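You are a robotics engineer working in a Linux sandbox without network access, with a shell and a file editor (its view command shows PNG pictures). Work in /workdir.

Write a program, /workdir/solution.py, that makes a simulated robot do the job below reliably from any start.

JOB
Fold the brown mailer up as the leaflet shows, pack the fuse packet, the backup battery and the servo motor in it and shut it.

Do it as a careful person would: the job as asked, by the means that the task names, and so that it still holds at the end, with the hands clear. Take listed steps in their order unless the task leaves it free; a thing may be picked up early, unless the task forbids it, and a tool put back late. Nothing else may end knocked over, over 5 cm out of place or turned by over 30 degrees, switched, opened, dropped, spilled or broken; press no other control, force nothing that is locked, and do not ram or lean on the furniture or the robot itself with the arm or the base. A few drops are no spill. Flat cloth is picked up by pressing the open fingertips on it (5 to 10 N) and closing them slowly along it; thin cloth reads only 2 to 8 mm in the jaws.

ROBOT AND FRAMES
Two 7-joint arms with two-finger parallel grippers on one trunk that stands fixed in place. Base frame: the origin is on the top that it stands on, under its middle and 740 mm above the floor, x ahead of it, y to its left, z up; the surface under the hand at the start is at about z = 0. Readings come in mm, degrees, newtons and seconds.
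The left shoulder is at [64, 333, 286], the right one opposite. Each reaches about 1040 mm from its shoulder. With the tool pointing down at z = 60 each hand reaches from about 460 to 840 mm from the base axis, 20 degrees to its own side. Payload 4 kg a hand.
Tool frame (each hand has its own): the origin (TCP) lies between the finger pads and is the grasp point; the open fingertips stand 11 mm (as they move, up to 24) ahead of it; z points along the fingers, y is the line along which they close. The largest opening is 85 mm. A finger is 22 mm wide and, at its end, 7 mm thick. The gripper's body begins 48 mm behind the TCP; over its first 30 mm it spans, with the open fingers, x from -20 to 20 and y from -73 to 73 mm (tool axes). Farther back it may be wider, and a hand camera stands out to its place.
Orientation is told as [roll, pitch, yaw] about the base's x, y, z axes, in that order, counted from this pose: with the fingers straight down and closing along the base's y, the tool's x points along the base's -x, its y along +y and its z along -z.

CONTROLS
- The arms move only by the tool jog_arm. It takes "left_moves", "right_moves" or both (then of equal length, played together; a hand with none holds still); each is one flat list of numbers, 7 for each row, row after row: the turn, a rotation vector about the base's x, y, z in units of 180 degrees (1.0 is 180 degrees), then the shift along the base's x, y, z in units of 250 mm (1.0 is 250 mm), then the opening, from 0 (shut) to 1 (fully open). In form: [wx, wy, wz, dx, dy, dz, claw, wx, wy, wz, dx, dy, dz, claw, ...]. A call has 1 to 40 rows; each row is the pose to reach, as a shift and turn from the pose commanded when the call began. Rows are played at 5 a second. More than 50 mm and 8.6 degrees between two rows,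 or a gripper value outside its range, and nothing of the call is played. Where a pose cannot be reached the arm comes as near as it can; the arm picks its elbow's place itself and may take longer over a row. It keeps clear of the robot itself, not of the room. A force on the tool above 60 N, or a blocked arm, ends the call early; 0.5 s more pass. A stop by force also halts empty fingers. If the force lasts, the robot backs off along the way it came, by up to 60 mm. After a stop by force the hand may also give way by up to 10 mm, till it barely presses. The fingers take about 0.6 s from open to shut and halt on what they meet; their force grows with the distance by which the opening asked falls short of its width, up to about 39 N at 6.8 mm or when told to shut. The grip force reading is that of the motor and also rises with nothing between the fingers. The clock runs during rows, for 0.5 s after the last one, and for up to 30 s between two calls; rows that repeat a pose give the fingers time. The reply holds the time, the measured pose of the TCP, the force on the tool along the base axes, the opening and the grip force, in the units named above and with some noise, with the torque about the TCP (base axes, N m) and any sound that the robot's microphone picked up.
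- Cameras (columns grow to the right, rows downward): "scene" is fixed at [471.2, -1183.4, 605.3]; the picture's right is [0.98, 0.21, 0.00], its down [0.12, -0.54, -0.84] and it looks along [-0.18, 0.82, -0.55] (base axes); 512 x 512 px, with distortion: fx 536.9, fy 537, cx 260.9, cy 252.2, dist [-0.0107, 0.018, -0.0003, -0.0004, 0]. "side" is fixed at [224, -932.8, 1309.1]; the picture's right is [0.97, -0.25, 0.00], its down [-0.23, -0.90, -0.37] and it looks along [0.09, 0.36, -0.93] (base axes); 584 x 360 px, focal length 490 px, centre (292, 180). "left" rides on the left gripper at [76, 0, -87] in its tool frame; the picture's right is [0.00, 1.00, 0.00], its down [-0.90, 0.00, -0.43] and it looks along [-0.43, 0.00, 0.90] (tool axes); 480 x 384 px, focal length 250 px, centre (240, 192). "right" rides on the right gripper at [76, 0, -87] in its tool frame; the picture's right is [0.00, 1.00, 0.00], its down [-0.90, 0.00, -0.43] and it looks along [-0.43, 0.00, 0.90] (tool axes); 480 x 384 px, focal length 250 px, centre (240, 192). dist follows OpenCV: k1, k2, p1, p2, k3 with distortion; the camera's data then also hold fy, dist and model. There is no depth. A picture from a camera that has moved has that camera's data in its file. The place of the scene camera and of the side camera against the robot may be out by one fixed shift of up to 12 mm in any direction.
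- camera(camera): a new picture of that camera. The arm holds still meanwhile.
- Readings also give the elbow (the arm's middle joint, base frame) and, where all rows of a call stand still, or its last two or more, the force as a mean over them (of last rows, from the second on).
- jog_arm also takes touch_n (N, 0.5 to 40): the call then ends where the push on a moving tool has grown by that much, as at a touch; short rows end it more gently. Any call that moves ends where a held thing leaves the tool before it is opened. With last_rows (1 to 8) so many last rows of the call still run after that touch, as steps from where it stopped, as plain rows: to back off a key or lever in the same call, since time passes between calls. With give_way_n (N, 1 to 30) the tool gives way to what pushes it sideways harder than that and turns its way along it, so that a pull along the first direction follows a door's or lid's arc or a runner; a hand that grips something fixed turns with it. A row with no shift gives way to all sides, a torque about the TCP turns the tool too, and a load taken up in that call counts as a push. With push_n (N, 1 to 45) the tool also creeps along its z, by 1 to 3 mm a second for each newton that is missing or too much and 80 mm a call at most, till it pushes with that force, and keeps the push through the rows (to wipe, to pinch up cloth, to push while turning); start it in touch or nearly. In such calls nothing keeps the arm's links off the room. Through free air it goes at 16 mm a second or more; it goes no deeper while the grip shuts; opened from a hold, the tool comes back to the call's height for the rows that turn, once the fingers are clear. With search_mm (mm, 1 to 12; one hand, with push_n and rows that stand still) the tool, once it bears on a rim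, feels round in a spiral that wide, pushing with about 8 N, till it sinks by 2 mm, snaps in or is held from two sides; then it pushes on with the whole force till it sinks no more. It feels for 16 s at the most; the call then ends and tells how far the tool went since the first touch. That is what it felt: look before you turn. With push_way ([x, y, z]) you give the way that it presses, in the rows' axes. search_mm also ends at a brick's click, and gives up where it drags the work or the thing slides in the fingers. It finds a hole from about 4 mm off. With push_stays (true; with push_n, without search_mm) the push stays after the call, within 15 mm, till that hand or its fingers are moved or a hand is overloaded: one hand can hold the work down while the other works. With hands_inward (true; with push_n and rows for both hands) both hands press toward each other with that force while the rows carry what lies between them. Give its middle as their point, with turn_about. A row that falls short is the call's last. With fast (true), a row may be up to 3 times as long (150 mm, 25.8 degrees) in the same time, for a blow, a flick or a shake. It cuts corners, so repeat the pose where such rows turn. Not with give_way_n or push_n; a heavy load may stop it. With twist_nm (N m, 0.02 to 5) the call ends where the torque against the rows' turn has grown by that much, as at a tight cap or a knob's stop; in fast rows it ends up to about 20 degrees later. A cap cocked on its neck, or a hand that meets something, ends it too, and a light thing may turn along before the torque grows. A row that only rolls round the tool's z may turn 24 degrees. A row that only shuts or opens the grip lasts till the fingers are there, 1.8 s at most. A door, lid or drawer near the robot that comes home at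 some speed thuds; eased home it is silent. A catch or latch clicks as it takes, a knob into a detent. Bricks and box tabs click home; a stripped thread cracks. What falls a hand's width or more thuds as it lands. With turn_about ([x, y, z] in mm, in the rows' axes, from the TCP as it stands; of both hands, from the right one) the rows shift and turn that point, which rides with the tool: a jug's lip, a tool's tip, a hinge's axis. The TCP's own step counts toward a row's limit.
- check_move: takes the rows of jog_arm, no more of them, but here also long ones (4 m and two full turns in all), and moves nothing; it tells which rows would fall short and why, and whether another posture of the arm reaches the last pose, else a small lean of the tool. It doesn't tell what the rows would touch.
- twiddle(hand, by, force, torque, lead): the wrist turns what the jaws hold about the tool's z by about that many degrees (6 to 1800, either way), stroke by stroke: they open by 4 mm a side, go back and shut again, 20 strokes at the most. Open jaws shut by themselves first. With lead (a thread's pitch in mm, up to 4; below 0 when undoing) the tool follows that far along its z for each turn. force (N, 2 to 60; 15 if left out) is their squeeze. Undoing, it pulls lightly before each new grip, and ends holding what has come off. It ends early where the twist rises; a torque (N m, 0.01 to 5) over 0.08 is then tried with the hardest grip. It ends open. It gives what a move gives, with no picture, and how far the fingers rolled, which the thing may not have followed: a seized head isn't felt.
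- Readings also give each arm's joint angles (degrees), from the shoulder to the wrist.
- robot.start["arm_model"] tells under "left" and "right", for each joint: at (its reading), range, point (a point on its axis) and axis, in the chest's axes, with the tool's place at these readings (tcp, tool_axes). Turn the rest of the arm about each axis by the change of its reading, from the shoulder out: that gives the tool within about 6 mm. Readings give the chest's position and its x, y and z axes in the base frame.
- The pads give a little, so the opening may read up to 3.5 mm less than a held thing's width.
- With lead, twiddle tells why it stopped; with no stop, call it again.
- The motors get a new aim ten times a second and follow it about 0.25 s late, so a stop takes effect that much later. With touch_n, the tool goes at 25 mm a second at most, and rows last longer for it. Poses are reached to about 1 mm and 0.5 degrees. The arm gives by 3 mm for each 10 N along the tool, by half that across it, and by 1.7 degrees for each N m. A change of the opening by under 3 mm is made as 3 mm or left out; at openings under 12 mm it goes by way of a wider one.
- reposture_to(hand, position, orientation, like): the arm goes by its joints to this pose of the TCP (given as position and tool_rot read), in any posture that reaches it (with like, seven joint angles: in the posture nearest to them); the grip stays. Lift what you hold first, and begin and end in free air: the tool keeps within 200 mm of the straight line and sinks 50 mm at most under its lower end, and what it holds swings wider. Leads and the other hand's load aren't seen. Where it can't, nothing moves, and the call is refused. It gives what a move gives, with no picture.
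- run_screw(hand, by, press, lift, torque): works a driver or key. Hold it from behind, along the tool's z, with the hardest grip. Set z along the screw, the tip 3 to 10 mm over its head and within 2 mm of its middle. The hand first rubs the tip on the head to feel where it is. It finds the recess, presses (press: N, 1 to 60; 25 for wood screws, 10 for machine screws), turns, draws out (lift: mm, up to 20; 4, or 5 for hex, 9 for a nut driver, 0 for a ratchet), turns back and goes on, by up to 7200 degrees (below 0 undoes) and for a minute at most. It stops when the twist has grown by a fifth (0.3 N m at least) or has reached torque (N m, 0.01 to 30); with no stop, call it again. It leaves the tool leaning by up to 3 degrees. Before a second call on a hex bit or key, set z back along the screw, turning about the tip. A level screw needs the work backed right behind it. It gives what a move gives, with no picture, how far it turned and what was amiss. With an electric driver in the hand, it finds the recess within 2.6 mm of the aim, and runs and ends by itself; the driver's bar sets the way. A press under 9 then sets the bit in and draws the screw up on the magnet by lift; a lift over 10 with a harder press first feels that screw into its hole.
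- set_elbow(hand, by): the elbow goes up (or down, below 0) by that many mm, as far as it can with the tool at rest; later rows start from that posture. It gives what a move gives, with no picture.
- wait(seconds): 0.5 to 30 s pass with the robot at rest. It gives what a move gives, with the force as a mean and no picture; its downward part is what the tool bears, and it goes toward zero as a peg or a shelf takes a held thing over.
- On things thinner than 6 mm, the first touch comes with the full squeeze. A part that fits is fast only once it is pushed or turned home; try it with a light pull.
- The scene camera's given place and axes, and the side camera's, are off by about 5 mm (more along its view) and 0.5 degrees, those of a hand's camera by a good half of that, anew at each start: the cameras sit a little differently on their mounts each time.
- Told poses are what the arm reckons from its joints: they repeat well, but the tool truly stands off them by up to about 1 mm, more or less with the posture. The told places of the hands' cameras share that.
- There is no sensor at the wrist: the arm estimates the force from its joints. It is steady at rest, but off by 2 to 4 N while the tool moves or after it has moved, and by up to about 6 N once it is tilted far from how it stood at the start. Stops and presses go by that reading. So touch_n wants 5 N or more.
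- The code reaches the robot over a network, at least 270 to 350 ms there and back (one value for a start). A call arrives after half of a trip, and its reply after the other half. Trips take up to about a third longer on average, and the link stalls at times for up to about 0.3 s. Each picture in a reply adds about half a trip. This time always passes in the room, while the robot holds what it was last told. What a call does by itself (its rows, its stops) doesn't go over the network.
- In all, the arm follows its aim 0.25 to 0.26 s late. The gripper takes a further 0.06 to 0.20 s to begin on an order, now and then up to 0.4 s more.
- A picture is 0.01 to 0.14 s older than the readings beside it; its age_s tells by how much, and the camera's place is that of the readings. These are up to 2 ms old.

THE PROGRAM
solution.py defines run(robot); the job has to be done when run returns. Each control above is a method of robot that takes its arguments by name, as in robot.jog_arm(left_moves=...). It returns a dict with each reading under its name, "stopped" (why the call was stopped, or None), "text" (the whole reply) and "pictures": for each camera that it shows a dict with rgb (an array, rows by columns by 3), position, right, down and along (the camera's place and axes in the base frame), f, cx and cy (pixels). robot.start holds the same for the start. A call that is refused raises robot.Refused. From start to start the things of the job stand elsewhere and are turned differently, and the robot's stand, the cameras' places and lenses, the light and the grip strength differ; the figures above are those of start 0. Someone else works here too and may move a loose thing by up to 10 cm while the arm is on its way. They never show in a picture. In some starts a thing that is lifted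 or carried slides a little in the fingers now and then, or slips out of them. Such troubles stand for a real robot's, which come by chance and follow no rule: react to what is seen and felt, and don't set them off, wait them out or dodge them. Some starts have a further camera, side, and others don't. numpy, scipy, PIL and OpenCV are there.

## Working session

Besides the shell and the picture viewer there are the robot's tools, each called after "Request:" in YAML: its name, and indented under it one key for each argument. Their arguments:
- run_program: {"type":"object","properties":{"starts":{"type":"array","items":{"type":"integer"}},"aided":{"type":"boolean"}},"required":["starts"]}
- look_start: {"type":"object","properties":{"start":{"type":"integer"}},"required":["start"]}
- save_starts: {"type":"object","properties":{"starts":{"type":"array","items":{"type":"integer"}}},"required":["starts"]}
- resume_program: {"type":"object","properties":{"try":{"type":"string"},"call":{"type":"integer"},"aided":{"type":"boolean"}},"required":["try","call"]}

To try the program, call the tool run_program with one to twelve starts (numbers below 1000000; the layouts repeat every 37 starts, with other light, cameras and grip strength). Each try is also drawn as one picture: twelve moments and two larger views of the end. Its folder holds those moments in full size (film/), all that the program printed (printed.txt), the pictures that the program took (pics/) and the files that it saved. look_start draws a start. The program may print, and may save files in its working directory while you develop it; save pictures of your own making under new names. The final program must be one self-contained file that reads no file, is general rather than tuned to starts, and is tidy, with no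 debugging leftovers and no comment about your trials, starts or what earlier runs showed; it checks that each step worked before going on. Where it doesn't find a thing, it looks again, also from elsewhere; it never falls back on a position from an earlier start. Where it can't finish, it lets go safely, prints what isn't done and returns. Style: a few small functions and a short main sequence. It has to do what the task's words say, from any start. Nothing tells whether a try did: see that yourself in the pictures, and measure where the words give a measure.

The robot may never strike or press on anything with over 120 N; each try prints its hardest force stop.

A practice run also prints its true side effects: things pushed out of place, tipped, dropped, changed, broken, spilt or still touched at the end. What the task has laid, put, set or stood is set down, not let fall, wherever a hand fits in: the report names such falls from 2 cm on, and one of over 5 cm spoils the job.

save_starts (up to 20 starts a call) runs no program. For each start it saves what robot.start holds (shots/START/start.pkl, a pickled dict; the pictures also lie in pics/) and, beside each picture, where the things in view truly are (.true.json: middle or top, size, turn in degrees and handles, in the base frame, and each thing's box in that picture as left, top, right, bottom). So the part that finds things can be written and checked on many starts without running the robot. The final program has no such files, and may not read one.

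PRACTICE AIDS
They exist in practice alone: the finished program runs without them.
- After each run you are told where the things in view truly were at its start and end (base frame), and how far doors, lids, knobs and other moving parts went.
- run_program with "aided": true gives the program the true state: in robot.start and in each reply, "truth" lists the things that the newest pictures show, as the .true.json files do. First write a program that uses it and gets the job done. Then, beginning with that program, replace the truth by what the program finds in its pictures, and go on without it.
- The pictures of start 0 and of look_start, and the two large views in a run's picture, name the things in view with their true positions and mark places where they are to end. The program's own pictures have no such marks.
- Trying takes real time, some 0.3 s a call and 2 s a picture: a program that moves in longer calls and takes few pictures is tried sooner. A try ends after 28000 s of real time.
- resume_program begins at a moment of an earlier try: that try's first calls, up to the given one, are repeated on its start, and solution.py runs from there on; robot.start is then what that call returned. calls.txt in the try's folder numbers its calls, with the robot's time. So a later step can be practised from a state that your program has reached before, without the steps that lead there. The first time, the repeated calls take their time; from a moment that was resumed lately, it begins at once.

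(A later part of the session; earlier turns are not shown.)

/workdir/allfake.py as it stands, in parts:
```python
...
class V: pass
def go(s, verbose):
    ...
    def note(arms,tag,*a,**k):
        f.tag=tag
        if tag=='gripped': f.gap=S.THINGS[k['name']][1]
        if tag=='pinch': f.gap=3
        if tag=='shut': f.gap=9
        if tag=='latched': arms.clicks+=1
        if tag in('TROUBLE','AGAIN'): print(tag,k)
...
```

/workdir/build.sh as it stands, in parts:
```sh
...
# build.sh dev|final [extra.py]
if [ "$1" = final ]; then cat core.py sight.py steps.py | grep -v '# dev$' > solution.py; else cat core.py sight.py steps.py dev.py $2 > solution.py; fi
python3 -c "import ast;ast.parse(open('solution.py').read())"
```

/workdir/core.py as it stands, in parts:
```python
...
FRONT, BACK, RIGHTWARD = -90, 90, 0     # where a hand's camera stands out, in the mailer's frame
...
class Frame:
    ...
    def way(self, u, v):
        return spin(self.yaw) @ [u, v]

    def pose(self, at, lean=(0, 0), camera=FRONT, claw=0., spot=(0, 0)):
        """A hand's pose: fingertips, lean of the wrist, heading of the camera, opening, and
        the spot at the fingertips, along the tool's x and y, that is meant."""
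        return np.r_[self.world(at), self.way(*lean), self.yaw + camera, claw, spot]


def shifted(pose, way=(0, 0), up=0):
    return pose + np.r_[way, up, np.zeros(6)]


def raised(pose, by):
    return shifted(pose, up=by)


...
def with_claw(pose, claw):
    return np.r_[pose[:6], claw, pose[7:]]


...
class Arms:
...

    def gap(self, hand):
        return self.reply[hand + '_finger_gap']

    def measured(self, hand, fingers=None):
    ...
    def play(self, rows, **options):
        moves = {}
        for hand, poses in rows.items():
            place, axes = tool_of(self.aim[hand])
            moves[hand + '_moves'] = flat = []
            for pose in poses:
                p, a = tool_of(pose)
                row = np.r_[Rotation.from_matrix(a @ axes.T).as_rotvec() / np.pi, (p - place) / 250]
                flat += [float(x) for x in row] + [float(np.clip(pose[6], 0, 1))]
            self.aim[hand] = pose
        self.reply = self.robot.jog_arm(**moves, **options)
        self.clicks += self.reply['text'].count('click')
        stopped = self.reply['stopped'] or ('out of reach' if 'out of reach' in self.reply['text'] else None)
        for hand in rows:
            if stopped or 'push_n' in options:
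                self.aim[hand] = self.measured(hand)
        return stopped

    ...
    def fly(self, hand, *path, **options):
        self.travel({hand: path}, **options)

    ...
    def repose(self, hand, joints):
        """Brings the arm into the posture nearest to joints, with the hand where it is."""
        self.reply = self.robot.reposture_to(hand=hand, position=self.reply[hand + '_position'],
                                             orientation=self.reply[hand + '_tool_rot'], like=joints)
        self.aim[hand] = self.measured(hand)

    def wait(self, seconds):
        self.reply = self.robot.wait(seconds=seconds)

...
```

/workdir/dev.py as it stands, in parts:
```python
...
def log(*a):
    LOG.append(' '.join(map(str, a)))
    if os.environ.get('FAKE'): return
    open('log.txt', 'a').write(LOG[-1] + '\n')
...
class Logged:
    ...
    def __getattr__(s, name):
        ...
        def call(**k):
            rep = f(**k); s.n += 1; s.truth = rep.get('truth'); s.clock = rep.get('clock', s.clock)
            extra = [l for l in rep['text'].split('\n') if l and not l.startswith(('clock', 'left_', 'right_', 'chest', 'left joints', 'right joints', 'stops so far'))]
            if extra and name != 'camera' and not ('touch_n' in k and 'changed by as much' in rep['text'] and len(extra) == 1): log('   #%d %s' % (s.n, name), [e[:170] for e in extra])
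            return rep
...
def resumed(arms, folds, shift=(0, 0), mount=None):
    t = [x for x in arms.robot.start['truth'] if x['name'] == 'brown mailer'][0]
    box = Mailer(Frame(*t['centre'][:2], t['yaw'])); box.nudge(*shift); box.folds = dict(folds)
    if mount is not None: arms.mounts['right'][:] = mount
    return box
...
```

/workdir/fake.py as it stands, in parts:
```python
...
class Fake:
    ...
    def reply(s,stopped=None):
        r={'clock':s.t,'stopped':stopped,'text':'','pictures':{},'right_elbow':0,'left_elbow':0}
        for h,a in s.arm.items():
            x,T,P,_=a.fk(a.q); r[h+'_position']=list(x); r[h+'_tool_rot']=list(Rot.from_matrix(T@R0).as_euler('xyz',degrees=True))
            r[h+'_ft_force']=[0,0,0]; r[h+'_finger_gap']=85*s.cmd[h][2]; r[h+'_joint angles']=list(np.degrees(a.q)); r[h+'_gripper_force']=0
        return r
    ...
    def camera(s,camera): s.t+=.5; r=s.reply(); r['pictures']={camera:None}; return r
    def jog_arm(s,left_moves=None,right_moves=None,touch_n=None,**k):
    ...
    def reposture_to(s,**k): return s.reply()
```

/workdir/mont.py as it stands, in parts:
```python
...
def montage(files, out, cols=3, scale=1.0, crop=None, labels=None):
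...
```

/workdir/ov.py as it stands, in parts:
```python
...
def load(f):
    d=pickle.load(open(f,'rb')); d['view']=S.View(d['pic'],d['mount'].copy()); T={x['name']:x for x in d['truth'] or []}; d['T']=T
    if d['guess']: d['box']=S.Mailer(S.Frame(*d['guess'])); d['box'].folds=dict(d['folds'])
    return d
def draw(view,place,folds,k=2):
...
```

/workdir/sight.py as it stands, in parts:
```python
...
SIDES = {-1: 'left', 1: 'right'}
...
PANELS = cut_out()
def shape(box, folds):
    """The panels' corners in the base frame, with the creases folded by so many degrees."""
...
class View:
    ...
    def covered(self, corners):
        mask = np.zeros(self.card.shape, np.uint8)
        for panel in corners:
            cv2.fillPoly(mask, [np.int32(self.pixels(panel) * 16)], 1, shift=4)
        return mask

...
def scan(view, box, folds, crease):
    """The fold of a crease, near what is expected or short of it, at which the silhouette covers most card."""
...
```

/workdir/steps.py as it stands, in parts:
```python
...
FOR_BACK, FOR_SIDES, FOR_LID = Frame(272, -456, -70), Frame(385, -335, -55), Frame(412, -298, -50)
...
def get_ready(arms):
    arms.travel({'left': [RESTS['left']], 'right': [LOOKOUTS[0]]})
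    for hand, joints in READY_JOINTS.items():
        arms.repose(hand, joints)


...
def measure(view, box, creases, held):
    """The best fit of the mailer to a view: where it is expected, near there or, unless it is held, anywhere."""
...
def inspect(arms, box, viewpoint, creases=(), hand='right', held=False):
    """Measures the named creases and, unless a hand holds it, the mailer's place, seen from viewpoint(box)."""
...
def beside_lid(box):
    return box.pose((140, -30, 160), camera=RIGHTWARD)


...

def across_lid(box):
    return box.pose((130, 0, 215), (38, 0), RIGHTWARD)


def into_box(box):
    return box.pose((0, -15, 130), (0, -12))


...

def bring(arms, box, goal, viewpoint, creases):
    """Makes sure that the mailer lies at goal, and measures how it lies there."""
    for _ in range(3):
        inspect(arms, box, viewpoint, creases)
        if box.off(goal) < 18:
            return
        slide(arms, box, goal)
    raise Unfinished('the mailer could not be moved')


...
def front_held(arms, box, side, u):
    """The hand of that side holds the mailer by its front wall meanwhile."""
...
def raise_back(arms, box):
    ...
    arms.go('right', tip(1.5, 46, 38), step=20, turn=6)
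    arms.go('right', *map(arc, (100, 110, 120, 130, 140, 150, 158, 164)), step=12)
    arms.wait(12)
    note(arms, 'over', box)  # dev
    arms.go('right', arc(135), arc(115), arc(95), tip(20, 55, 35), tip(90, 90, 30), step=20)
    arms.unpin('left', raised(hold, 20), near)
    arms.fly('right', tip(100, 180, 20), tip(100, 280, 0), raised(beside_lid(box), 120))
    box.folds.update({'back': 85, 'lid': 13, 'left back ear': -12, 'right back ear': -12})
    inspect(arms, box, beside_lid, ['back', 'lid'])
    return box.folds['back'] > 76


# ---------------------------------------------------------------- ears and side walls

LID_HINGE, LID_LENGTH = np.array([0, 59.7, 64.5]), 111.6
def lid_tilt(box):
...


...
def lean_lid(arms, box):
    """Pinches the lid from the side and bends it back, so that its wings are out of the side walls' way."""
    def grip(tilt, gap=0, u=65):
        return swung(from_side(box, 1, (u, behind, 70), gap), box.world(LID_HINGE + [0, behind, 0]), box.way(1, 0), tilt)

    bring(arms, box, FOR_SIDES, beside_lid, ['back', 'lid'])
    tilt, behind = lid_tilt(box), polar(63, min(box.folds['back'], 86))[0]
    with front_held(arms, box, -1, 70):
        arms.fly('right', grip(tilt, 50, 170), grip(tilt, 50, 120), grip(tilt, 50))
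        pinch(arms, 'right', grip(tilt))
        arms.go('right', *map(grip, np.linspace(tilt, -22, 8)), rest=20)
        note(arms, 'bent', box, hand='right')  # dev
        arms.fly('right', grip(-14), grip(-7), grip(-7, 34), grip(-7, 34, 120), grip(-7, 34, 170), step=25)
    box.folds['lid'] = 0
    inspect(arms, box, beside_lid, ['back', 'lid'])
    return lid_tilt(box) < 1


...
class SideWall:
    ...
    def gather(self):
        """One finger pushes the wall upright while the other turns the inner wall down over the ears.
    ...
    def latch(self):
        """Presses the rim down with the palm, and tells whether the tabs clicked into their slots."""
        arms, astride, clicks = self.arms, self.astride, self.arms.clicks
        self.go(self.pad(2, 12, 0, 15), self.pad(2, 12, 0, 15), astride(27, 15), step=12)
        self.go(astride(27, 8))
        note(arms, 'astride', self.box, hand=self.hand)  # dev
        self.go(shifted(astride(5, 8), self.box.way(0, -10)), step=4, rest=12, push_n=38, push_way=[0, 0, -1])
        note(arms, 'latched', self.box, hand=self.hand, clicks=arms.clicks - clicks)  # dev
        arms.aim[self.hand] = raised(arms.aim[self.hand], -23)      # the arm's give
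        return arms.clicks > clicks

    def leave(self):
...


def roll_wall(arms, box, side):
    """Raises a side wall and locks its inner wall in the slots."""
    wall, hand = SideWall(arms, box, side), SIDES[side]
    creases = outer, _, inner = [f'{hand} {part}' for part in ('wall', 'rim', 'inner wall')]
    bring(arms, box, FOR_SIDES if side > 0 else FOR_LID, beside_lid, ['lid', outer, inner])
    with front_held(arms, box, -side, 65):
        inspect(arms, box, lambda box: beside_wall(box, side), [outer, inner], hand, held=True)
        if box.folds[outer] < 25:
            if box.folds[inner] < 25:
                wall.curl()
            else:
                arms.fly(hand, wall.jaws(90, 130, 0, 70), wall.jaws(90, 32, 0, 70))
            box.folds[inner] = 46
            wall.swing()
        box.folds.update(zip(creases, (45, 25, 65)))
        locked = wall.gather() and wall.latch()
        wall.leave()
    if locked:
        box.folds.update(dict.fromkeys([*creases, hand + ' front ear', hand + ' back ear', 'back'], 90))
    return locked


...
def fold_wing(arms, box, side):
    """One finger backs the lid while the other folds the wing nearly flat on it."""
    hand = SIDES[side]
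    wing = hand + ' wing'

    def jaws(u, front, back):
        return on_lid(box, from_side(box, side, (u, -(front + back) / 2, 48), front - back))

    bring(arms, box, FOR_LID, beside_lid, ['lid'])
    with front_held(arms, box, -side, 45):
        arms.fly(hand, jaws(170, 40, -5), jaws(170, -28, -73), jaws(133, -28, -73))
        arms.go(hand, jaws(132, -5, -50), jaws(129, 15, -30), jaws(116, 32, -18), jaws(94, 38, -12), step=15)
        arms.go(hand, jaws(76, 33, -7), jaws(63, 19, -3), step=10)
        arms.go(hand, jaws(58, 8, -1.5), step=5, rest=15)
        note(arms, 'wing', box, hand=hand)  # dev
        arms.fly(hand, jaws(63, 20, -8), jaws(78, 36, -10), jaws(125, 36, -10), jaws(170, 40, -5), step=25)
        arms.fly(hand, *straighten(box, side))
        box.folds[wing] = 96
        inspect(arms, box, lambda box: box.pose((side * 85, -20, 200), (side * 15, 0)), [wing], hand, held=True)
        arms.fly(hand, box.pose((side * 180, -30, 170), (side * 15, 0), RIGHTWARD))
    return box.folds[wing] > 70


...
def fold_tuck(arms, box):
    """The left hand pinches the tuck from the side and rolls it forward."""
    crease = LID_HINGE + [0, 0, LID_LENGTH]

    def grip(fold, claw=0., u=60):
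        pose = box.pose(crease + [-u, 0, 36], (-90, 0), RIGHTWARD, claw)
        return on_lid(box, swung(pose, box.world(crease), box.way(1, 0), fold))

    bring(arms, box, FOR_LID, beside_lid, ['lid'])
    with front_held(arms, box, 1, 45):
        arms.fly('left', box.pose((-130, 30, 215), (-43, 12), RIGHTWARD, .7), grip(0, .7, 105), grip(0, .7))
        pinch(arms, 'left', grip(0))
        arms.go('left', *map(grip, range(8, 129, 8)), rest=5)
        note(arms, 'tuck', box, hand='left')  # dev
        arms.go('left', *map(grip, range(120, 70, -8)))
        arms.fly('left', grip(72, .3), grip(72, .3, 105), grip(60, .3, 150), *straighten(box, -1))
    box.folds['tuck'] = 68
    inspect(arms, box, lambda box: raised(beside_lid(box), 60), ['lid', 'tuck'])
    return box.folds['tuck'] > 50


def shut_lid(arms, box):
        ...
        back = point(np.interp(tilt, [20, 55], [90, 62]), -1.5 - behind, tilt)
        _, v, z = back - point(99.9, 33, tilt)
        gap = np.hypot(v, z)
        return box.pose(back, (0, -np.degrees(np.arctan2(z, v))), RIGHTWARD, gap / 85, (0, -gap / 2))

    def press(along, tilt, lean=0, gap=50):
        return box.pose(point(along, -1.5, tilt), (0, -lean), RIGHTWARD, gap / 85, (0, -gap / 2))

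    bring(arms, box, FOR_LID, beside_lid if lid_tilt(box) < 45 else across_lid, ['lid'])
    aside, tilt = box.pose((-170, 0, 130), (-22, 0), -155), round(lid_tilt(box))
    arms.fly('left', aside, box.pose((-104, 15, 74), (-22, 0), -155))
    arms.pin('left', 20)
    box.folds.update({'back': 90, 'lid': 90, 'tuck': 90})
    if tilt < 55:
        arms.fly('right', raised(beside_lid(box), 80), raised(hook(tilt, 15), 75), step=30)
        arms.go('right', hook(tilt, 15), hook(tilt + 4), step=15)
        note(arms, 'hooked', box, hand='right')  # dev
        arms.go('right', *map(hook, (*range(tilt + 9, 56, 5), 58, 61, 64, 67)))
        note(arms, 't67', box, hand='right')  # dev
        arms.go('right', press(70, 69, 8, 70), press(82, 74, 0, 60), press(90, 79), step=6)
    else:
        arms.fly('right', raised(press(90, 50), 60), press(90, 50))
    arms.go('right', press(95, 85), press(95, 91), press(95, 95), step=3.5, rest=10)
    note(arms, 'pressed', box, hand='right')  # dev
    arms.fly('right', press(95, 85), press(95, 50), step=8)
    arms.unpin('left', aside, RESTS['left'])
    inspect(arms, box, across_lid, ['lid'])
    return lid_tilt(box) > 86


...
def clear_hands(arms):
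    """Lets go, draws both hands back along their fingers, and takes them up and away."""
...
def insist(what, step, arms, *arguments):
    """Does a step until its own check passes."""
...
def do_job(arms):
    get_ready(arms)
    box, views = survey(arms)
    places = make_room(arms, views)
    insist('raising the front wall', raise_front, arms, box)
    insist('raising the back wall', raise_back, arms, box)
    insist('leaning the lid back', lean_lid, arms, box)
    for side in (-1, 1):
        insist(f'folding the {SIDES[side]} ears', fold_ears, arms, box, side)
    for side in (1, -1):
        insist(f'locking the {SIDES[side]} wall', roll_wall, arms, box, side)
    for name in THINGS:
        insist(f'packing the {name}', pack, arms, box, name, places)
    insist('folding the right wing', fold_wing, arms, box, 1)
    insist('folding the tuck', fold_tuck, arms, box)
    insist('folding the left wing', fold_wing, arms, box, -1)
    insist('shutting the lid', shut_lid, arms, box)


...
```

```bash
cd /workdir; python3 - <<'E'
import re
d=open('dev.py').read()
d=d.replace("""            extra = [l""","""            if 'left_elbow' in rep and not os.environ.get('FAKE'): open('joints.txt', 'a').write('%d %s\\n' % (s.n, ' '.join('%s %s' % (np.round(rep[h + '_joint angles']).astype(int).tolist(), np.round(rep[h + '_elbow']).astype(int).tolist()) for h in ('left', 'right'))))
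            extra = [l""")
open('dev.py','w').write(d)

c=open('core.py').read()
c=c.replace("""    def gap(self, hand):
        return self.reply[hand + '_finger_gap']
""","""    def read(self, reply):
        self.reply = reply
        self.clicks += reply['text'].count('click')

    def gap(self, hand):
        return self.reply[hand + '_finger_gap']
""")
c=c.replace("""        self.reply = self.robot.jog_arm(**moves, **options)
        self.clicks += self.reply['text'].count('click')
""","""        self.read(self.robot.jog_arm(**moves, **options))
""")
c=c.replace("""        self.reply = self.robot.reposture_to(hand=hand, position=self.reply[hand + '_position'],
                                             orientation=self.reply[hand + '_tool_rot'], like=joints)
""","""        self.read(self.robot.reposture_to(hand=hand, position=self.reply[hand + '_position'],
                                          orientation=self.reply[hand + '_tool_rot'], like=joints))
""")
c=c.replace("self.reply = self.robot.wait(seconds=seconds)","self.read(self.robot.wait(seconds=seconds))")
open('core.py','w').write(c)

s=open('steps.py').read()
def rep(a,b,n=1):
    global s
    assert s.count(a)>=1,a
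    s=s.replace(a,b)
rep("""def across_lid(box):
    return box.pose((130, 0, 215), (38, 0), RIGHTWARD)
""","""def over_wing(box, side):
    return box.pose((side * 125 - 76, 10, 205), camera=RIGHTWARD)


def across_lid(box):
    return box.pose((140, 20, 235), (38, 0), RIGHTWARD)
""")
rep("""    inspect(arms, box, beside_lid, ['back', 'lid'])
    return lid_tilt(box) < 1
""","""    inspect(arms, box, beside_lid, ['back', 'lid'])
    if lid_tilt(box) < 1:
        box.folds['lid'] = 0
        return True
    return False
""")
rep("""    bring(arms, box, FOR_SIDES, beside_lid, ['back', 'lid'])
    with front_held(arms, box, -side, 70):""","""    bring(arms, box, FOR_SIDES, beside_lid, ['back'])
    with front_held(arms, box, -side, 70):""")
rep("""        \"\"\"Presses the rim down with the palm, and tells whether the tabs clicked into their slots.\"\"\"
        arms, astride, clicks = self.arms, self.astride, self.arms.clicks
""","""        \"\"\"Presses the rim down with the palm, so that the tabs click into their slots.\"\"\"
        arms, astride = self.arms, self.astride
""")
rep("""        self.go(shifted(astride(5, 8), self.box.way(0, -10)), step=4, rest=12, push_n=38, push_way=[0, 0, -1])
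        note(arms, 'latched', self.box, hand=self.hand, clicks=arms.clicks - clicks)  # dev
        arms.aim[self.hand] = raised(arms.aim[self.hand], -23)      # the arm's give
        return arms.clicks > clicks
""","""        self.go(shifted(astride(5, 8), self.box.way(0, -10)), step=4, rest=12, loaded=True,
                push_n=38, push_way=[0, 0, -1])
        note(arms, 'latched', self.box, hand=self.hand, clicks=arms.clicks)  # dev
        arms.aim[self.hand] = raised(arms.aim[self.hand], -23)      # the arm's give
""")
rep("""def roll_wall(arms, box, side):
    \"\"\"Raises a side wall and locks its inner wall in the slots.\"\"\"
""","""def roll_wall(arms, box, side, clicks):
    \"\"\"Raises a side wall and locks its inner wall in the slots, as new clicks tell.\"\"\"
""")
rep("""    bring(arms, box, FOR_SIDES if side > 0 else FOR_LID, beside_lid, ['lid', outer, inner])
""","""    bring(arms, box, FOR_SIDES if side > 0 else FOR_LID, beside_lid, [outer, inner])
""")
rep("""        locked = wall.gather() and wall.latch()
        wall.leave()
    if locked:
        box.folds.update(dict.fromkeys([*creases, hand + ' front ear', hand + ' back ear', 'back'], 90))
    return locked
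""","""        if wall.gather():
            wall.latch()
        wall.leave()
    if arms.clicks > clicks:
        box.folds.update(dict.fromkeys([*creases, hand + ' front ear', hand + ' back ear', 'back'], 90))
    return arms.clicks > clicks
""")
rep("roll_wall, arms, box, side)","roll_wall, arms, box, side, arms.clicks)")
rep("""    bring(arms, box, FOR_LID, beside_lid, ['lid'])
""","""    bring(arms, box, FOR_LID, into_box)
""")
rep("def bring(arms, box, goal, viewpoint, creases):","def bring(arms, box, goal, viewpoint, creases=()):")
rep("""        inspect(arms, box, lambda box: box.pose((side * 85, -20, 200), (side * 15, 0)), [wing], hand, held=True)
        arms.fly(hand, box.pose((side * 180, -30, 170), (side * 15, 0), RIGHTWARD))
""","""        inspect(arms, box, lambda box: over_wing(box, side), [wing], hand, held=True)
        arms.fly(hand, box.pose((side * 180, -30, 205), (side * 15, 0), RIGHTWARD))
""")
rep("""    inspect(arms, box, lambda box: raised(beside_lid(box), 60), ['lid', 'tuck'])
""","""    arms.fly('right', box.pose((190, -20, 235), (20, 0), RIGHTWARD))
    inspect(arms, box, across_lid, ['tuck'], held=True)
    arms.fly('right', box.pose((150, -50, 200), (15, 0), RIGHTWARD))
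""")
rep("""    bring(arms, box, FOR_LID, beside_lid if lid_tilt(box) < 45 else across_lid, ['lid'])
""","""    bring(arms, box, FOR_LID, into_box if lid_tilt(box) < 10 else across_lid)
""")
rep("""    inspect(arms, box, across_lid, ['lid'])
    return lid_tilt(box) > 86
""","""    view = inspect(arms, box, across_lid, ['lid'])
    box.folds['lid'] = scan(view, box, {**box.folds, 'lid': 90}, 'lid')
    note(arms, 'lid', lid=box.folds['lid'])  # dev
    return lid_tilt(box) > 86
""")
open('steps.py','w').write(s)
E
cat build.sh; cat allfake.py; sed -n 1,200p fake.py
```

```text
#!/bin/bash
# build.sh dev|final [extra.py]
if [ "$1" = final ]; then cat core.py sight.py steps.py | grep -v '# dev$' > solution.py; else cat core.py sight.py steps.py dev.py $2 > solution.py; fi
python3 -c "import ast;ast.parse(open('solution.py').read())"
"""offline reach check of the whole program, with seeing replaced by the truth"""
import sys, os; os.environ['FAKE']='1'
import fake, tab, numpy as np, solution as S
class V: pass
def go(s, verbose):
    f=fake.Fake(s, verbose); T=tab.truth(s); m=T['brown mailer']; F=lambda t:S.Frame(*t['centre'][:2],t['yaw'])
    places={n:F(T[n]) for n in S.THINGS}; print('==',s,m['centre'][:2],m['yaw'])
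    S.View=lambda *a:V(); S.search=lambda v,b,*a:b if isinstance(b,S.Mailer) else F(m); S.fit=lambda v,b,folds,*a,**k:(b,folds,1); S.scan=lambda v,b,folds,c:-6 if c=='lid' and folds.get(c)==0 else folds.get(c,0)
    seen=[]; S.find_thing=lambda v,n,xy,*a,**k:(seen.append(n) or seen.count(n)-1,S.Frame(*xy,0)) if k else (1,places[n])
    if not hasattr(S,'fs'): S.fs=S.free_spot
    def fs(n,p): places[n]=S.fs(n,p); return places[n]
    S.free_spot=fs
    def note(arms,tag,*a,**k):
        f.tag=tag
        if tag=='gripped': f.gap=S.THINGS[k['name']][1]
        if tag=='pinch': f.gap=3
        if tag=='shut': f.gap=9
        if tag=='latched': arms.clicks+=1
        if tag in('TROUBLE','AGAIN'): print(tag,k)
    S.note=note; S.Arms.gap=lambda self,h:getattr(f,'gap',85)
    S.Arms.touch=lambda self,h,depth=26:(self.go(h,S.raised(self.aim[h],-min(depth,max(0,self.aim[h][2]-(66 if self.aim[h][2]>60 else 0))))),True)[1]
    S.run(f); print('   t',round(f.t))
for s in (map(int,[a for a in sys.argv[1:] if a!='v']) if sys.argv[1:] else range(37)): go(s,'v' in sys.argv)
"""kinematic stand-in for the robot: reach, joint limits, clearances"""
import pickle, numpy as np
from scipy.spatial.transform import Rotation as Rot
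R0=np.diag([-1.,1,-1])
def rv(w): 
    t=np.linalg.norm(w)
    if t<1e-12: return np.eye(3)
    k=w/t; K=np.array([[0,-k[2],k[1]],[k[2],0,-k[0]],[-k[1],k[0],0]]); return np.eye(3)+np.sin(t)*K+(1-np.cos(t))*K@K
class Arm:
    def __init__(s,m):
        s.at=np.radians(m['at']); s.q=s.at.copy(); s.lim=np.radians(m['range']); s.P=np.array(m['point'])+[0,0,285.6]; s.A=np.array(m['axis'])
        s.tcp=np.array(m['tcp'])+[0,0,285.6]; s.T=Rot.from_matrix(np.array(m['tool_axes']).T).as_matrix()
    def fk(s,q):
        R=np.eye(3); t=np.zeros(3); P=[];A=[]
        for i in range(7):
            P.append(R@s.P[i]+t); A.append(R@s.A[i]); Ri=rv(s.A[i]*(q[i]-s.at[i])); t=R@(s.P[i]-Ri@s.P[i])+t; R=R@Ri
        return R@s.tcp+t,R@s.T,np.array(P),np.array(A)
    def ik(s,p,R,n=12):
        q=s.q.copy()
        for it in range(n):
            x,T,P,A=s.fk(q); e=np.r_[p-x,200*Rot.from_matrix(R@T.T).as_rotvec()]
            J=np.vstack([np.cross(A,x-P).T,200*A.T]); Ji=J.T@np.linalg.inv(J@J.T+25*np.eye(6))
            z=np.zeros(7); z[2]=-.1*q[2] if it<3 else 0
            q=np.clip(q+np.clip(Ji@e+z-Ji@(J@z),-.3,.3),s.lim[:,0],s.lim[:,1])
            if it>3 and np.abs(e).max()<.05: break
        s.q=q; x,T,P,A=s.fk(q); return np.linalg.norm(p-x),np.degrees(Rot.from_matrix(R@T.T).magnitude())
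    def balls(s,claw):
        x,T,P,A=s.fk(s.q); g=claw*42.5; B=[]
        for sg in(1,-1): B+=[(0,sg*(g+3),12,11),(0,sg*(g+5),-8,12),(0,sg*(g*.75+14),-32,20),(0,sg*(g*.55+30),-65,22)]
        B+=[(0,0,-70,25),(0,0,-110,40),(-42,0,-95,16),(-42,0,-118,16),(78,0,-100,20),(55,0,-120,12),(58,0,-152,25),(58,30,-152,22),(58,-30,-152,22),(0,0,-160,40),(0,0,-210,42),(0,0,-260,45)]
        B=np.array(B,float); out=[np.c_[x+B[:,:3]@T.T,B[:,3]]]
        for a,b,r in((P[5],P[3],48),(P[3],P[1],52),(P[1],P[1]*[1,1,0],50)):
            out.append(np.c_[np.linspace(a,b,8),np.full(8,r)])
        return np.vstack(out)
class Fake:
    class Refused(Exception): pass
    def __init__(s,start,verbose=True):
        s.start=pickle.load(open(f'shots/{start}/start.pkl','rb')); s.arm={h:Arm(s.start['arm_model'][h]) for h in('left','right')}
        s.cmd={h:s.arm[h].fk(s.arm[h].q)[:2]+(1.,) for h in s.arm}; s.t=0; s.verbose=verbose; s.log=[]; s.n=0
    def reply(s,stopped=None):
        r={'clock':s.t,'stopped':stopped,'text':'','pictures':{},'right_elbow':0,'left_elbow':0}
        for h,a in s.arm.items():
            x,T,P,_=a.fk(a.q); r[h+'_position']=list(x); r[h+'_tool_rot']=list(Rot.from_matrix(T@R0).as_euler('xyz',degrees=True))
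            r[h+'_ft_force']=[0,0,0]; r[h+'_finger_gap']=85*s.cmd[h][2]; r[h+'_joint angles']=list(np.degrees(a.q)); r[h+'_gripper_force']=0
        return r
    def wait(s,seconds): s.t+=seconds+.4; return s.reply()
    def camera(s,camera): s.t+=.5; r=s.reply(); r['pictures']={camera:None}; return r
    def jog_arm(s,left_moves=None,right_moves=None,touch_n=None,**k):
        mv={h:np.reshape(m,(-1,7)) for h,m in(('left',left_moves),('right',right_moves)) if m is not None}; c0=dict(s.cmd); s.n+=1
        N=len(next(iter(mv.values()))); assert N<=40; worst={h:(0,0) for h in mv}; gap=(1e9,); stopped=None; Q={h:[] for h in mv}; low=1e9; base=1e9
        for i in range(N):
            for h,m in mv.items():
                p=c0[h][0]+m[i,3:6]*250; R=rv(m[i,:3]*np.pi)@c0[h][1]; d=np.linalg.norm(p-s.cmd[h][0])
                assert d<=50.01 and np.degrees(Rot.from_matrix(R@s.cmd[h][1].T).magnitude())<=8.61
                if touch_n:
                    s.t+=max(0,d/25-.2)
                    if (p+R[:,2]*(24-13*m[i,6]**2))[2]<1: stopped='touch'
                s.cmd[h]=(p,R,m[i,6]); worst[h]=np.maximum(worst[h],s.arm[h].ik(p,R)); Q[h].append(np.degrees(s.arm[h].q))
            L,Rr=(s.arm[h].balls(s.cmd[h][2]) for h in('left','right'))
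            D=np.linalg.norm(L[:,None,:3]-Rr[None,:,:3],axis=2)-L[:,None,3]-Rr[None,:,3]
            if D.min()<gap[0]: gap=(round(D.min()),)+tuple(int(v) for v in np.unravel_index(D.argmin(),D.shape))
            for X in(L,Rr): low=min(low,(X[:20,2]-X[:20,3])[[2,3,6,7,10,11,12,13,14,15,16]].min())
            base=min(base,(np.linalg.norm(Rr[:20,None,:3]-Rr[None,-12:,:3],axis=2)-Rr[:20,None,3]-Rr[None,-12:,3]).min())
            s.t+=.2
            if stopped: break
        s.t+=.9
        msg=''
        for h in mv:
            q=np.array(Q[h]); bad='  <<<<< SHORT %s'%np.round(worst[h]) if max(worst[h])>1 else ''
            msg+=f' {h[0]}: J4 {q[:,3].min():.0f}..{q[:,3].max():.0f} J5 {q[:,4].min():.0f}..{q[:,4].max():.0f} J6 {q[:,5].min():.0f}..{q[:,5].max():.0f} J7 {q[:,6].min():.0f}..{q[:,6].max():.0f}{bad}'
        warn='SHORT' in msg or gap[0]<25 or low<0 or base<25
        s.log.append(warn)
        if s.verbose or warn: print(f'[{s.n} t={s.t:.0f} after {getattr(s,"tag","")}]{msg} gap {gap} low {low:.0f} self {base:.0f}')
        return s.reply(stopped)
    def set_elbow(s,hand,by): r=s.reply(); r.update(right_elbow=0,left_elbow=0); return r
    def reposture_to(s,**k): return s.reply()
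```

```bash
cd /workdir; cat > ed.py <<'E'
"""ed.py helpers for editing the sources"""
class File:
    def __init__(s,n): s.n=n; s.t=open(n).read()
    def rep(s,a,b):
        assert s.t.count(a)>=1,a
        s.t=s.t.replace(a,b); open(s.n,'w').write(s.t)
E
python3 - <<'E'
from ed import File
s=File('steps.py')
s.rep("""def into_box(box):""","""def before_box(box):
    return box.pose((0, -45, 140), (0, -12))


def into_box(box):""")
s.rep("bring(arms, box, FOR_LID, into_box","bring(arms, box, FOR_LID, before_box")
s.rep("""def roll_wall(arms, box, side, clicks):
    \"\"\"Raises a side wall and locks its inner wall in the slots, as new clicks tell.\"\"\"
""","""def roll_wall(arms, box, side):
    \"\"\"Raises a side wall, turns its inner wall down over the ears and presses it home.\"\"\"
""")
s.rep("""        wall.leave()
    if arms.clicks > clicks:
        box.folds.update(dict.fromkeys([*creases, hand + ' front ear', hand + ' back ear', 'back'], 90))
    return arms.clicks > clicks
""","""        wall.leave()


def lock_wall(arms, box, side, clicks):
    \"\"\"Tells by new clicks whether the side wall's tabs are in their slots.\"\"\"
    if arms.clicks == clicks:
        roll_wall(arms, box, side)
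    if arms.clicks > clicks:
        parts = [f'{SIDES[side]} {part}' for part in ('wall', 'rim', 'inner wall', 'front ear', 'back ear')]
        box.folds.update(dict.fromkeys([*parts, 'back'], 90))
    return arms.clicks > clicks
""")
s.rep("roll_wall, arms, box, side, arms.clicks)","lock_wall, arms, box, side, arms.clicks)")
E
cat > x1.py <<'E'
def do_job(arms):
    log(arms.reply['left_joint angles'], arms.reply['left_elbow'], arms.reply['left_position'])
    folds = dict.fromkeys(PANELS, 90); folds.update({'base': 0, 'lid': 0, 'tuck': 68, 'right wing': 96, 'left wing': 0})
    box = resumed(arms, folds, mount=[0.1,0.1,0,-0.3,-0.8,-1.7,-0.2])
    arms.robot.camera(camera='scene')
    arms.go('right', with_claw(arms.aim['right'], .5), rest=2); arms.fly('right', raised(arms.aim['right'], 100))
    clear_hands(arms)
    get_ready(arms)
    bring(arms, box, FOR_LID, before_box)
    inspect(arms, box, lambda box: over_wing(box, 1), ['right wing'], 'right', held=True) if 0 else 0
    arms.fly('right', box.pose((190, -40, 140), (20, 0), RIGHTWARD), box.pose((190, -20, 235), (20, 0), RIGHTWARD))
    inspect(arms, box, across_lid, ['tuck'], held=True)
    arms.fly('right', box.pose((150, -50, 200), (15, 0), RIGHTWARD))
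    insist('folding the left wing', fold_wing, arms, box, -1)
    insist('shutting the lid', shut_lid, arms, box)
E
./build.sh dev; python3 allfake.py 17 v 2>/dev/null | tail -48 | cut -c1-170
```

```text
[187 t=513 after inspect] r: J4 97..128 J5 -17..-8 J6 37..69 J7 -109..-25 gap (109, 12, 3) low 67 self 162
[188 t=515 after inspect] r: J4 107..107 J5 -11..-11 J6 52..52 J7 -24..-24 gap (131, 15, 33) low 70 self 236
[189 t=518 after pinch] l: J4 107..137 J5 -16..9 J6 -101..23 J7 -26..-4 gap (125, 0, 10) low 70 self 236
[190 t=519 after pinch] l: J4 129..129 J5 -14..-14 J6 -94..-94 J7 -3..-3 gap (147, 0, 10) low 70 self 236
[191 t=527 after pinch] l: J4 125..129 J5 -22..-14 J6 -97..-92 J7 -0..120 gap (120, 0, 10) low 70 self 236
[192 t=531 after tuck] l: J4 125..126 J5 -20..-17 J6 -98..-97 J7 77..118 gap (120, 4, 10) low 70 self 236
[193 t=536 after tuck] l: J4 90..144 J5 -23..-3 J6 -115..49 J7 -11..76 gap (118, 0, 10) low 70 self 236
[194 t=539 after tuck] r: J4 75..108 J5 -12..-9 J6 52..81 J7 -24..-23 gap (157, 15, 32) low 67 self 235
[195 t=540 after tuck] r: J4 63..71 J5 -9..-9 J6 86..96 J7 -27..-25 gap (161, 15, 32) low 204 self 302
[196 t=542 after tuck] r: J4 51..58 J5 -18..-12 J6 102..112 J7 -32..-29 gap (152, 15, 32) low 233 self 290
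[197 t=544 after inspect] r: J4 60..84 J5 -15..-8 J6 80..104 J7 -29..-26 gap (155, 15, 32) low 233 self 278
[198 t=547 after inspect] r: J4 88..131 J5 -17..-9 J6 35..76 J7 -117..-32 gap (96, 12, 17) low 175 self 151
[199 t=552 after inspect] r: J4 97..128 J5 -17..-8 J6 37..69 J7 -109..-25 gap (104, 12, 17) low 67 self 162
[200 t=553 after inspect] r: J4 107..107 J5 -11..-11 J6 52..52 J7 -24..-24 gap (159, 15, 32) low 70 self 236
[201 t=555 after pinch] l: J4 99..122 J5 -0..8 J6 -14..37 J7 -19..-11 gap (178, 15, 32) low 70 self 236
[202 t=558 after pinch] l: J4 117..122 J5 -9..5 J6 -20..-14 J7 -11..-5 gap (148, 0, 10) low 70 self 236
[203 t=560 after pinch] l: J4 112..116 J5 -11..-10 J6 -16..-14 J7 -4..-1 gap (130, 0, 7) low 70 self 236
[204 t=564 after pinch] l: J4 111..112 J5 -18..-11 J6 -14..-13 J7 -1..7 gap (130, 0, 7) low 70 self 236
[205 t=566 after wing] l: J4 112..121 J5 -26..-18 J6 -18..11 J7 8..13 gap (129, 0, 7) low 70 self 236
[206 t=569 after wing] l: J4 90..126 J5 -28..-10 J6 -13..50 J7 -5..19 gap (159, 15, 32) low 70 self 236
[207 t=570 after wing] l: J4 77..86 J5 -8..-6 J6 57..71 J7 -9..-7 gap (154, 15, 32) low 70 self 236
[208 t=572 after inspect] l: J4 81..89 J5 -4..2 J6 50..64 J7 -20..-12 gap (122, 15, 32) low 70 self 236
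[209 t=575 after inspect] r: J4 75..108 J5 -12..-9 J6 52..81 J7 -24..-23 gap (121, 15, 32) low 67 self 235
[210 t=578 after inspect] r: J4 80..131 J5 -18..-10 J6 35..77 J7 -116..-29 gap (89, 12, 17) low 173 self 151
[211 t=585 after inspect] l: J4 90..104 J5 4..27 J6 25..49 J7 -14..120 gap (83, 7, 2) low 104 self 151
[212 t=586 after inspect] l: J4 95..95 J5 25..25 J6 24..24 J7 120..120 gap (85, 7, 2) low 96 self 151
[213 t=588 after inspect] l: J4 96..96 J5 23..25 J6 22..23 J7 120..121 gap (89, 7, 2) low 86 self 151
[214 t=593 after inspect] r: J4 87..128 J5 -15..7 J6 38..79 J7 -112..-38 gap (105, 7, 2) low 86 self 163
[215 t=595 after inspect] r: J4 88..96 J5 6..7 J6 67..77 J7 -64..-63 gap (101, 11, 10) low 86 self 266
[216 t=599 after hooked] r: J4 102..135 J5 -31..5 J6 14..60 J7 -60..-8 gap (91, 10, 10) low 86 self 154
[217 t=602 after t67] r: J4 125..133 J5 -28..-3 J6 18..34 J7 -42..-12 gap (93, 7, 10) low 86 self 157
[218 t=607 after t67] r: J4 126..128 J5 -3..-1 J6 27..33 J7 -45..-43 gap (88, 7, 10) low 86 self 173
[219 t=610 after pressed] r: J4 120..127 J5 -1..-0 J6 28..43 J7 -48..-45 gap (89, 7, 10) low 86 self 174
[220 t=617 after pressed] l: J4 95..102 J5 5..21 J6 26..68 J7 -32..123 gap (93, 10, 10) low 110 self 193
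[221 t=619 after pressed] r: J4 51..110 J5 -18..-5 J6 54..112 J7 -40..-30 gap (178, 15, 31) low 178 self 223
[222 t=621 after lid] r: J4 51..51 J5 -19..-18 J6 112..112 J7 -32..-32 gap (218, 12, 32) low 262 self 286
[223 t=622 after lid] r: J4 48..48 J5 -19..-19 J6 115..115 J7 -32..-32 gap (219, 12, 32) low 270 self 287
[224 t=623 after lid] l: J4 96..96 J5 5..5 J6 68..68 J7 -32..-32 gap (216, 3, 34) low 270 self 287
[225 t=624 after lid] l: J4 96..96 J5 5..5 J6 68..68 J7 -32..-32 gap (216, 3, 34) low 270 self 287
[226 t=626 after lid] r: J4 46..46 J5 -19..-19 J6 117..117 J7 -33..-33 gap (216, 3, 34) low 284 self 285
[227 t=628 after lid] r: J4 57..96 J5 -15..-0 J6 77..109 J7 -29..-16 gap (194, 15, 32) low 294 self 229
[228 t=629 after lid] l: J4 96..96 J5 5..5 J6 68..68 J7 -32..-32 gap (194, 15, 32) low 336 self 229
[229 t=630 after lid] l: J4 100..100 J5 5..5 J6 64..64 J7 -33..-33 gap (195, 15, 32) low 315 self 229
[230 t=631 after lid] r: J4 96..96 J5 -0..-0 J6 77..77 J7 -16..-16 gap (195, 15, 32) low 315 self 229
[231 t=632 after lid] r: J4 96..96 J5 -0..-0 J6 77..77 J7 -16..-16 gap (195, 15, 32) low 315 self 229
[232 t=633 after lid] l: J4 100..100 J5 6..6 J6 64..64 J7 -33..-33 gap (195, 15, 32) low 315 self 229
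[233 t=634 after lid] l: J4 100..100 J5 6..6 J6 64..64 J7 -33..-33 gap (195, 15, 32) low 315 self 229
   t 634
```

```bash
cd /workdir; python3 - <<'E'
from ed import File
s=File('steps.py')
s.rep("box.pose((140, 20, 235), (38, 0), RIGHTWARD)","box.pose((130, 15, 225), (35, 0), RIGHTWARD)")
s.rep("box.pose((190, -20, 235), (20, 0), RIGHTWARD)","box.pose((170, -30, 225), (20, 0), RIGHTWARD)")
E
./build.sh dev x1.py
```

```text
(no output)
```

Request:
resume_program:
  try: "runs/070_start17"
  call: 286
  aided: true

```text
start 17: the program ran to its end; ended at 833 s after 63 calls; force stops 0; side effects: none; picture: runs/071_start17/film.png
truly, at the start (base frame, mm): brown mailer middle [399.0, -441.0, 2.0], turned 44.0 degrees; fuse packet middle [547.0, -599.0, 9.0], turned -3.0 degrees; brown mailer inside top [396.0, -438.0, 3.0], turned 44.0 degrees; backup battery middle [648.0, -528.0, 9.0], turned 83.0 degrees; servo motor middle [577.0, -487.0, 9.0], turned 109.0 degrees; leaflet middle [547.0, -81.0, 133.0], turned -44.0 degrees; brown mailer front wall middle [461.0, -504.0, 2.0], turned to 0.0 degrees (shut 90.0, open 0.0); brown mailer left front ear middle [374.0, -588.0, 2.0], turned to -0.0 degrees (shut 90.0, open 0.0); brown mailer left outer wall middle [306.0, -532.0, 2.0], turned to -0.0 degrees (shut 90.0, open 0.0); brown mailer right front ear middle [546.0, -419.0, 2.0], turned to -0.0 degrees (shut 90.0, open 0.0); brown mailer left wall top middle [281.0, -556.0, 2.0], turned to -0.0 degrees (shut 90.0, open 0.0); brown mailer left inner wall middle [257.0, -580.0, 2.0], turned to -0.0 degrees (shut 90.0, open 0.0); model arm hand middle [820.0, -682.0, 270.0], turned to -0.0 degrees (shut -15.0, open 90.0);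 brown mailer right outer wall middle [492.0, -350.0, 2.0], turned to -0.0 degrees (shut 90.0, open 0.0); model arm forearm middle [820.0, -670.0, 213.0], turned to -0.0 degrees (shut -15.0, open 95.0); brown mailer back wall middle [337.0, -377.0, 2.0], turned to -0.0 degrees (shut 90.0, open 0.0)
truly, at the end (base frame, mm): brown mailer middle [419.0, -303.0, 2.0], turned -51.0 degrees; fuse packet middle [382.0, -263.0, 12.0], turned 41.0 degrees; brown mailer inside top [422.0, -300.0, 3.0], turned -51.0 degrees; backup battery middle [452.0, -342.0, 12.0], turned 41.0 degrees; servo motor middle [408.0, -308.0, 12.0], turned 41.0 degrees; pink cloth middle [146.0, -24.0, 17.0], its own corners [[87.0, -79.0, 1.0], [165.0, -61.0, 1.0], [229.0, 74.0, 1.0], [116.0, 59.0, 6.0]], 26% lying open; brown mailer right wall top middle [480.0, -376.0, 65.0], turned to 87.3 degrees (shut 90.0, open 0.0); brown mailer right front ear middle [455.0, -397.0, 32.0], turned to 89.5 degrees (shut 90.0, open 0.0); brown mailer right lid wing middle [474.0, -368.0, 39.0], turned to 94.4 degrees (shut 90.0, open 0.0); brown mailer lid middle [419.0, -302.0, 62.0], turned to 91.2 degrees (shut 90.0, open 0.0); brown mailer right outer wall middle [482.0, -379.0, 33.0], turned to 89.6 degrees (shut 90.0, open 0.0); brown mailer right inner wall middle [477.0, -373.0, 34.0], turned to 92.0 degrees (shut 90.0, open 0.0); brown mailer front wall middle [374.0, -339.0, 33.0], turned to 89.2 degrees (shut 90.0, open 0.0); brown mailer tuck flap middle [377.0, -338.0, 32.0], turned to 88.4 degrees (shut 90.0, open 0.0); brown mailer left wall top middle [359.0, -229.0, 64.0], turned to 91.1 degrees (shut 90.0, open 0.0); brown mailer right back ear middle [504.0, -356.0, 31.0], turned to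 89.5 degrees (shut 90.0, open 0.0)
truly, parts that move: brown mailer front wall turns from 90 (shut) to 0 (open) degrees: 0 at the start, 0 to 147.1 on the way, 89.2 at the end; brown mailer left front ear turns from 90 (shut) to 0 (open) degrees: -0 at the start, -27.9 to 149.1 on the way, 90 at the end; brown mailer left outer wall turns from 90 (shut) to 0 (open) degrees: -0 at the start, -0.1 to 90.5 on the way, 90.4 at the end; brown mailer right front ear turns from 90 (shut) to 0 (open) degrees: -0 at the start, -12.9 to 153.2 on the way, 89.5 at the end; brown mailer left wall top turns from 90 (shut) to 0 (open) degrees: -0 at the start, -1.4 to 93.7 on the way, 91.1 at the end; brown mailer left inner wall turns from 90 (shut) to 0 (open) degrees: -0 at the start, -0 to 138.3 on the way, 88.2 at the end; model arm hand turns from -15 (shut) to 90 (open) degrees: -0 at the start, -0 to -0 on the way, -0 at the end; brown mailer right outer wall turns from 90 (shut) to 0 (open) degrees: -0 at the start, -0 to 90.4 on the way, 89.6 at the end
```

```bash
cd /workdir; sed -e 's/[LR][FB]E=90 //g' -e 's/[LR]\(IW\|OW\|WT\)=[0-9]* //g' -e 's/front=\(89\|90\) //' -e 's/  */ /g' runs/071_start17/log.txt | grep -v 'hardest press of base, trunk or arm so far: 83 N.]$' | cut -c1-200; head -16 runs/071_start17/joints.txt; ls runs/071_start17/pics | head -3; ls runs/071_start17/*.pkl
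```

```text
[13.4, 28.8, -61.5, 113.4, -111.8, -23.7, 112.1] [255.0, 292.8, 657.1] [325.1, -150.0, 244.0]
 #7 jog_arm ['the left upper arm leant on something, up to 53 N', 'hardest press of base, trunk or arm so far: 83 N', 'stopped in row 1 (left hand): the arm was blocked (upper arm on something outside
 #10 jog_arm ['the left upper arm leant on something, up to 49 N', 'hardest press of base, trunk or arm so far: 83 N', 'stopped in row 1 (left hand): the arm was blocked (upper arm on something outsid
#19 t732 inspect err[ 0.9 1.9 -0.2] share=0.94 | LLW=-4 RLW=95 tuck=68
#22 t738 inspect err[ 0.2 -0.9 -0.5] share=0.75 tuck=68.58 | back=89 LLW=-4 RLW=95 tuck=68
#25 t744 inspect err[ 1.1 1.9 -0.2] share=0.95 | LLW=-4 RLW=95 tuck=68
#27 t750 pinch gap=2.9 | back=89 RLW=96 RWT=88
#31 t762 wing err[ 2.7 0.7 -0.2] | LLW=169 tuck=67 | l [-58 56 112] F[-2 -1 0] gap 9.1 J3 13
#35 t768 inspect err[ 0.3 3.9 -1.4] share=0.89 left wing=96.0 | back=90 RLW=96 RWT=88
#39 t776 inspect err[1. 2.7 0.3] share=0.97 | LLW=96 RLW=94 tuck=67
 #41 jog_arm ['hardest press of base, trunk or arm so far: 83 N', "stopped in row 6 (left hand): the force on the tool changed by as much as was asked; the commanded pose now lies on the row's line, a
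#44 t794 hooked err[1. 2.7 0.3] | back=90 LLW=96 lid=7 RLW=94 tuck=111 | r [ 26 55 155] F[2 1 1] gap 36.8 J3 -14
#45 t798 t67 err[1. 2.7 0.3] | LLW=96 lid=63 RLW=94 tuck=112 | r [25 4 91] F[0 0 1] gap 52.5 J3 -35
#47 t805 pressed err[ 1.2 1.2 -0.7] | LLW=96 lid=91 tuck=88 | r [ 25 -33 62] F[-1 2 9] gap 51.5 J3 -12
#51 t817 inspect err[-0. 2.2 -0.7] share=0.8 lid=82.72 | back=91 lid=91 RLW=94 tuck=88
#51 t817 lid lid=90 | back=91 lid=91 RLW=94 tuck=88
end
2 [13, 29, -62, 113, -112, -24, 112] [255, 293, 657] [-5, 41, 21, 109, -29, 56, -8] [334, -358, 604]
3 [13, 29, -62, 113, -112, -24, 112] [255, 293, 657] [-2, 30, 24, 104, -23, 70, -16] [269, -344, 651]
4 [13, 29, -62, 113, -112, -24, 112] [255, 293, 657] [-2, 30, 24, 104, -23, 70, -16] [270, -344, 650]
5 [13, 29, -62, 113, -112, -24, 112] [255, 293, 657] [-4, 26, 26, 91, -20, 86, -19] [248, -350, 662]
6 [13, 29, -62, 113, -112, -24, 113] [255, 293, 657] [-4, 26, 26, 91, -20, 86, -19] [248, -350, 662]
7 [13, 29, -63, 113, -113, -25, 114] [253, 295, 658] [-4, 26, 26, 91, -20, 86, -19] [248, -349, 662]
8 [13, 29, -63, 113, -113, -25, 114] [253, 295, 658] [-4, 24, 26, 87, -19, 91, -20] [234, -348, 668]
9 [13, 29, -63, 113, -113, -25, 114] [253, 295, 658] [-4, 7, 28, 96, -4, 78, -12] [116, -340, 703]
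10 [14, 27, -62, 112, -118, -24, 118] [242, 292, 664] [-4, 7, 28, 96, -4, 78, -12] [116, -340, 703]
11 [14, 27, -62, 112, -118, -24, 118] [242, 293, 664] [-4, 7, 28, 96, -4, 78, -12] [116, -340, 703]
12 [14, 27, -62, 112, -118, -24, 118] [242, 293, 664] [-4, 7, 28, 96, -4, 78, -12] [116, -340, 703]
13 [12, 27, -66, 111, -121, -26, 121] [243, 302, 664] [-4, 7, 28, 96, -4, 78, -12] [116, -340, 703]
14 [21, 22, -76, 99, -149, -71, 122] [207, 286, 678] [-4, 7, 28, 96, -4, 78, -12] [116, -340, 703]
15 [21, 22, -76, 98, -149, -72, 121] [208, 284, 677] [-20, 5, 26, 96, -18, 81, 94] [92, -348, 705]
16 [74, 8, -2, 100, 6, 64, -33] [80, 278, 703] [-20, 5, 26, 96, -18, 81, 93] [92, -348, 705]
17 [74, 8, -2, 100, 6, 64, -33] [80, 278, 703] [-42, 5, 2, 95, -16, 80, 91] [83, -358, 705]
333_scene.json
333_scene.png
352_right.json
runs/071_start17/v019.pkl
runs/071_start17/v022.pkl
runs/071_start17/v025.pkl
runs/071_start17/v035.pkl
runs/071_start17/v039.pkl
runs/071_start17/v051.pkl
```

```bash
cd /workdir; python3 - <<'E'
import cv2, numpy as np, ov, solution as S, mont
a=cv2.imread('runs/071_start17/pics/333_scene.png')[...,::-1]
ims=[cv2.resize(a,(960,960))[:768]]
for n in (22,35,39):
    d=ov.load(f'runs/071_start17/v{n:03d}.pkl'); p,f,sh=S.measure(d['view'],d['box'],d['creases'],True); ims.append(ov.draw(d['view'],p,f))
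    for c in d['creases']:
        print(n,c,[(a,int((d['view'].votes*d['view'].covered(S.shape(p,{**f,c:a}))).sum())) for a in (0,20,40,55,68,80,96)])
mont.montage(ims,'v/a.png',2,.55)
E
```

```text
22 tuck [(0, 10079), (20, 11009), (40, 11243), (55, 11243), (68, 11272), (80, 11037), (96, 10566)]
35 left wing [(0, 1302), (20, 2175), (40, 3156), (55, 3294), (68, 3360), (80, 3360), (96, 3360)]
```

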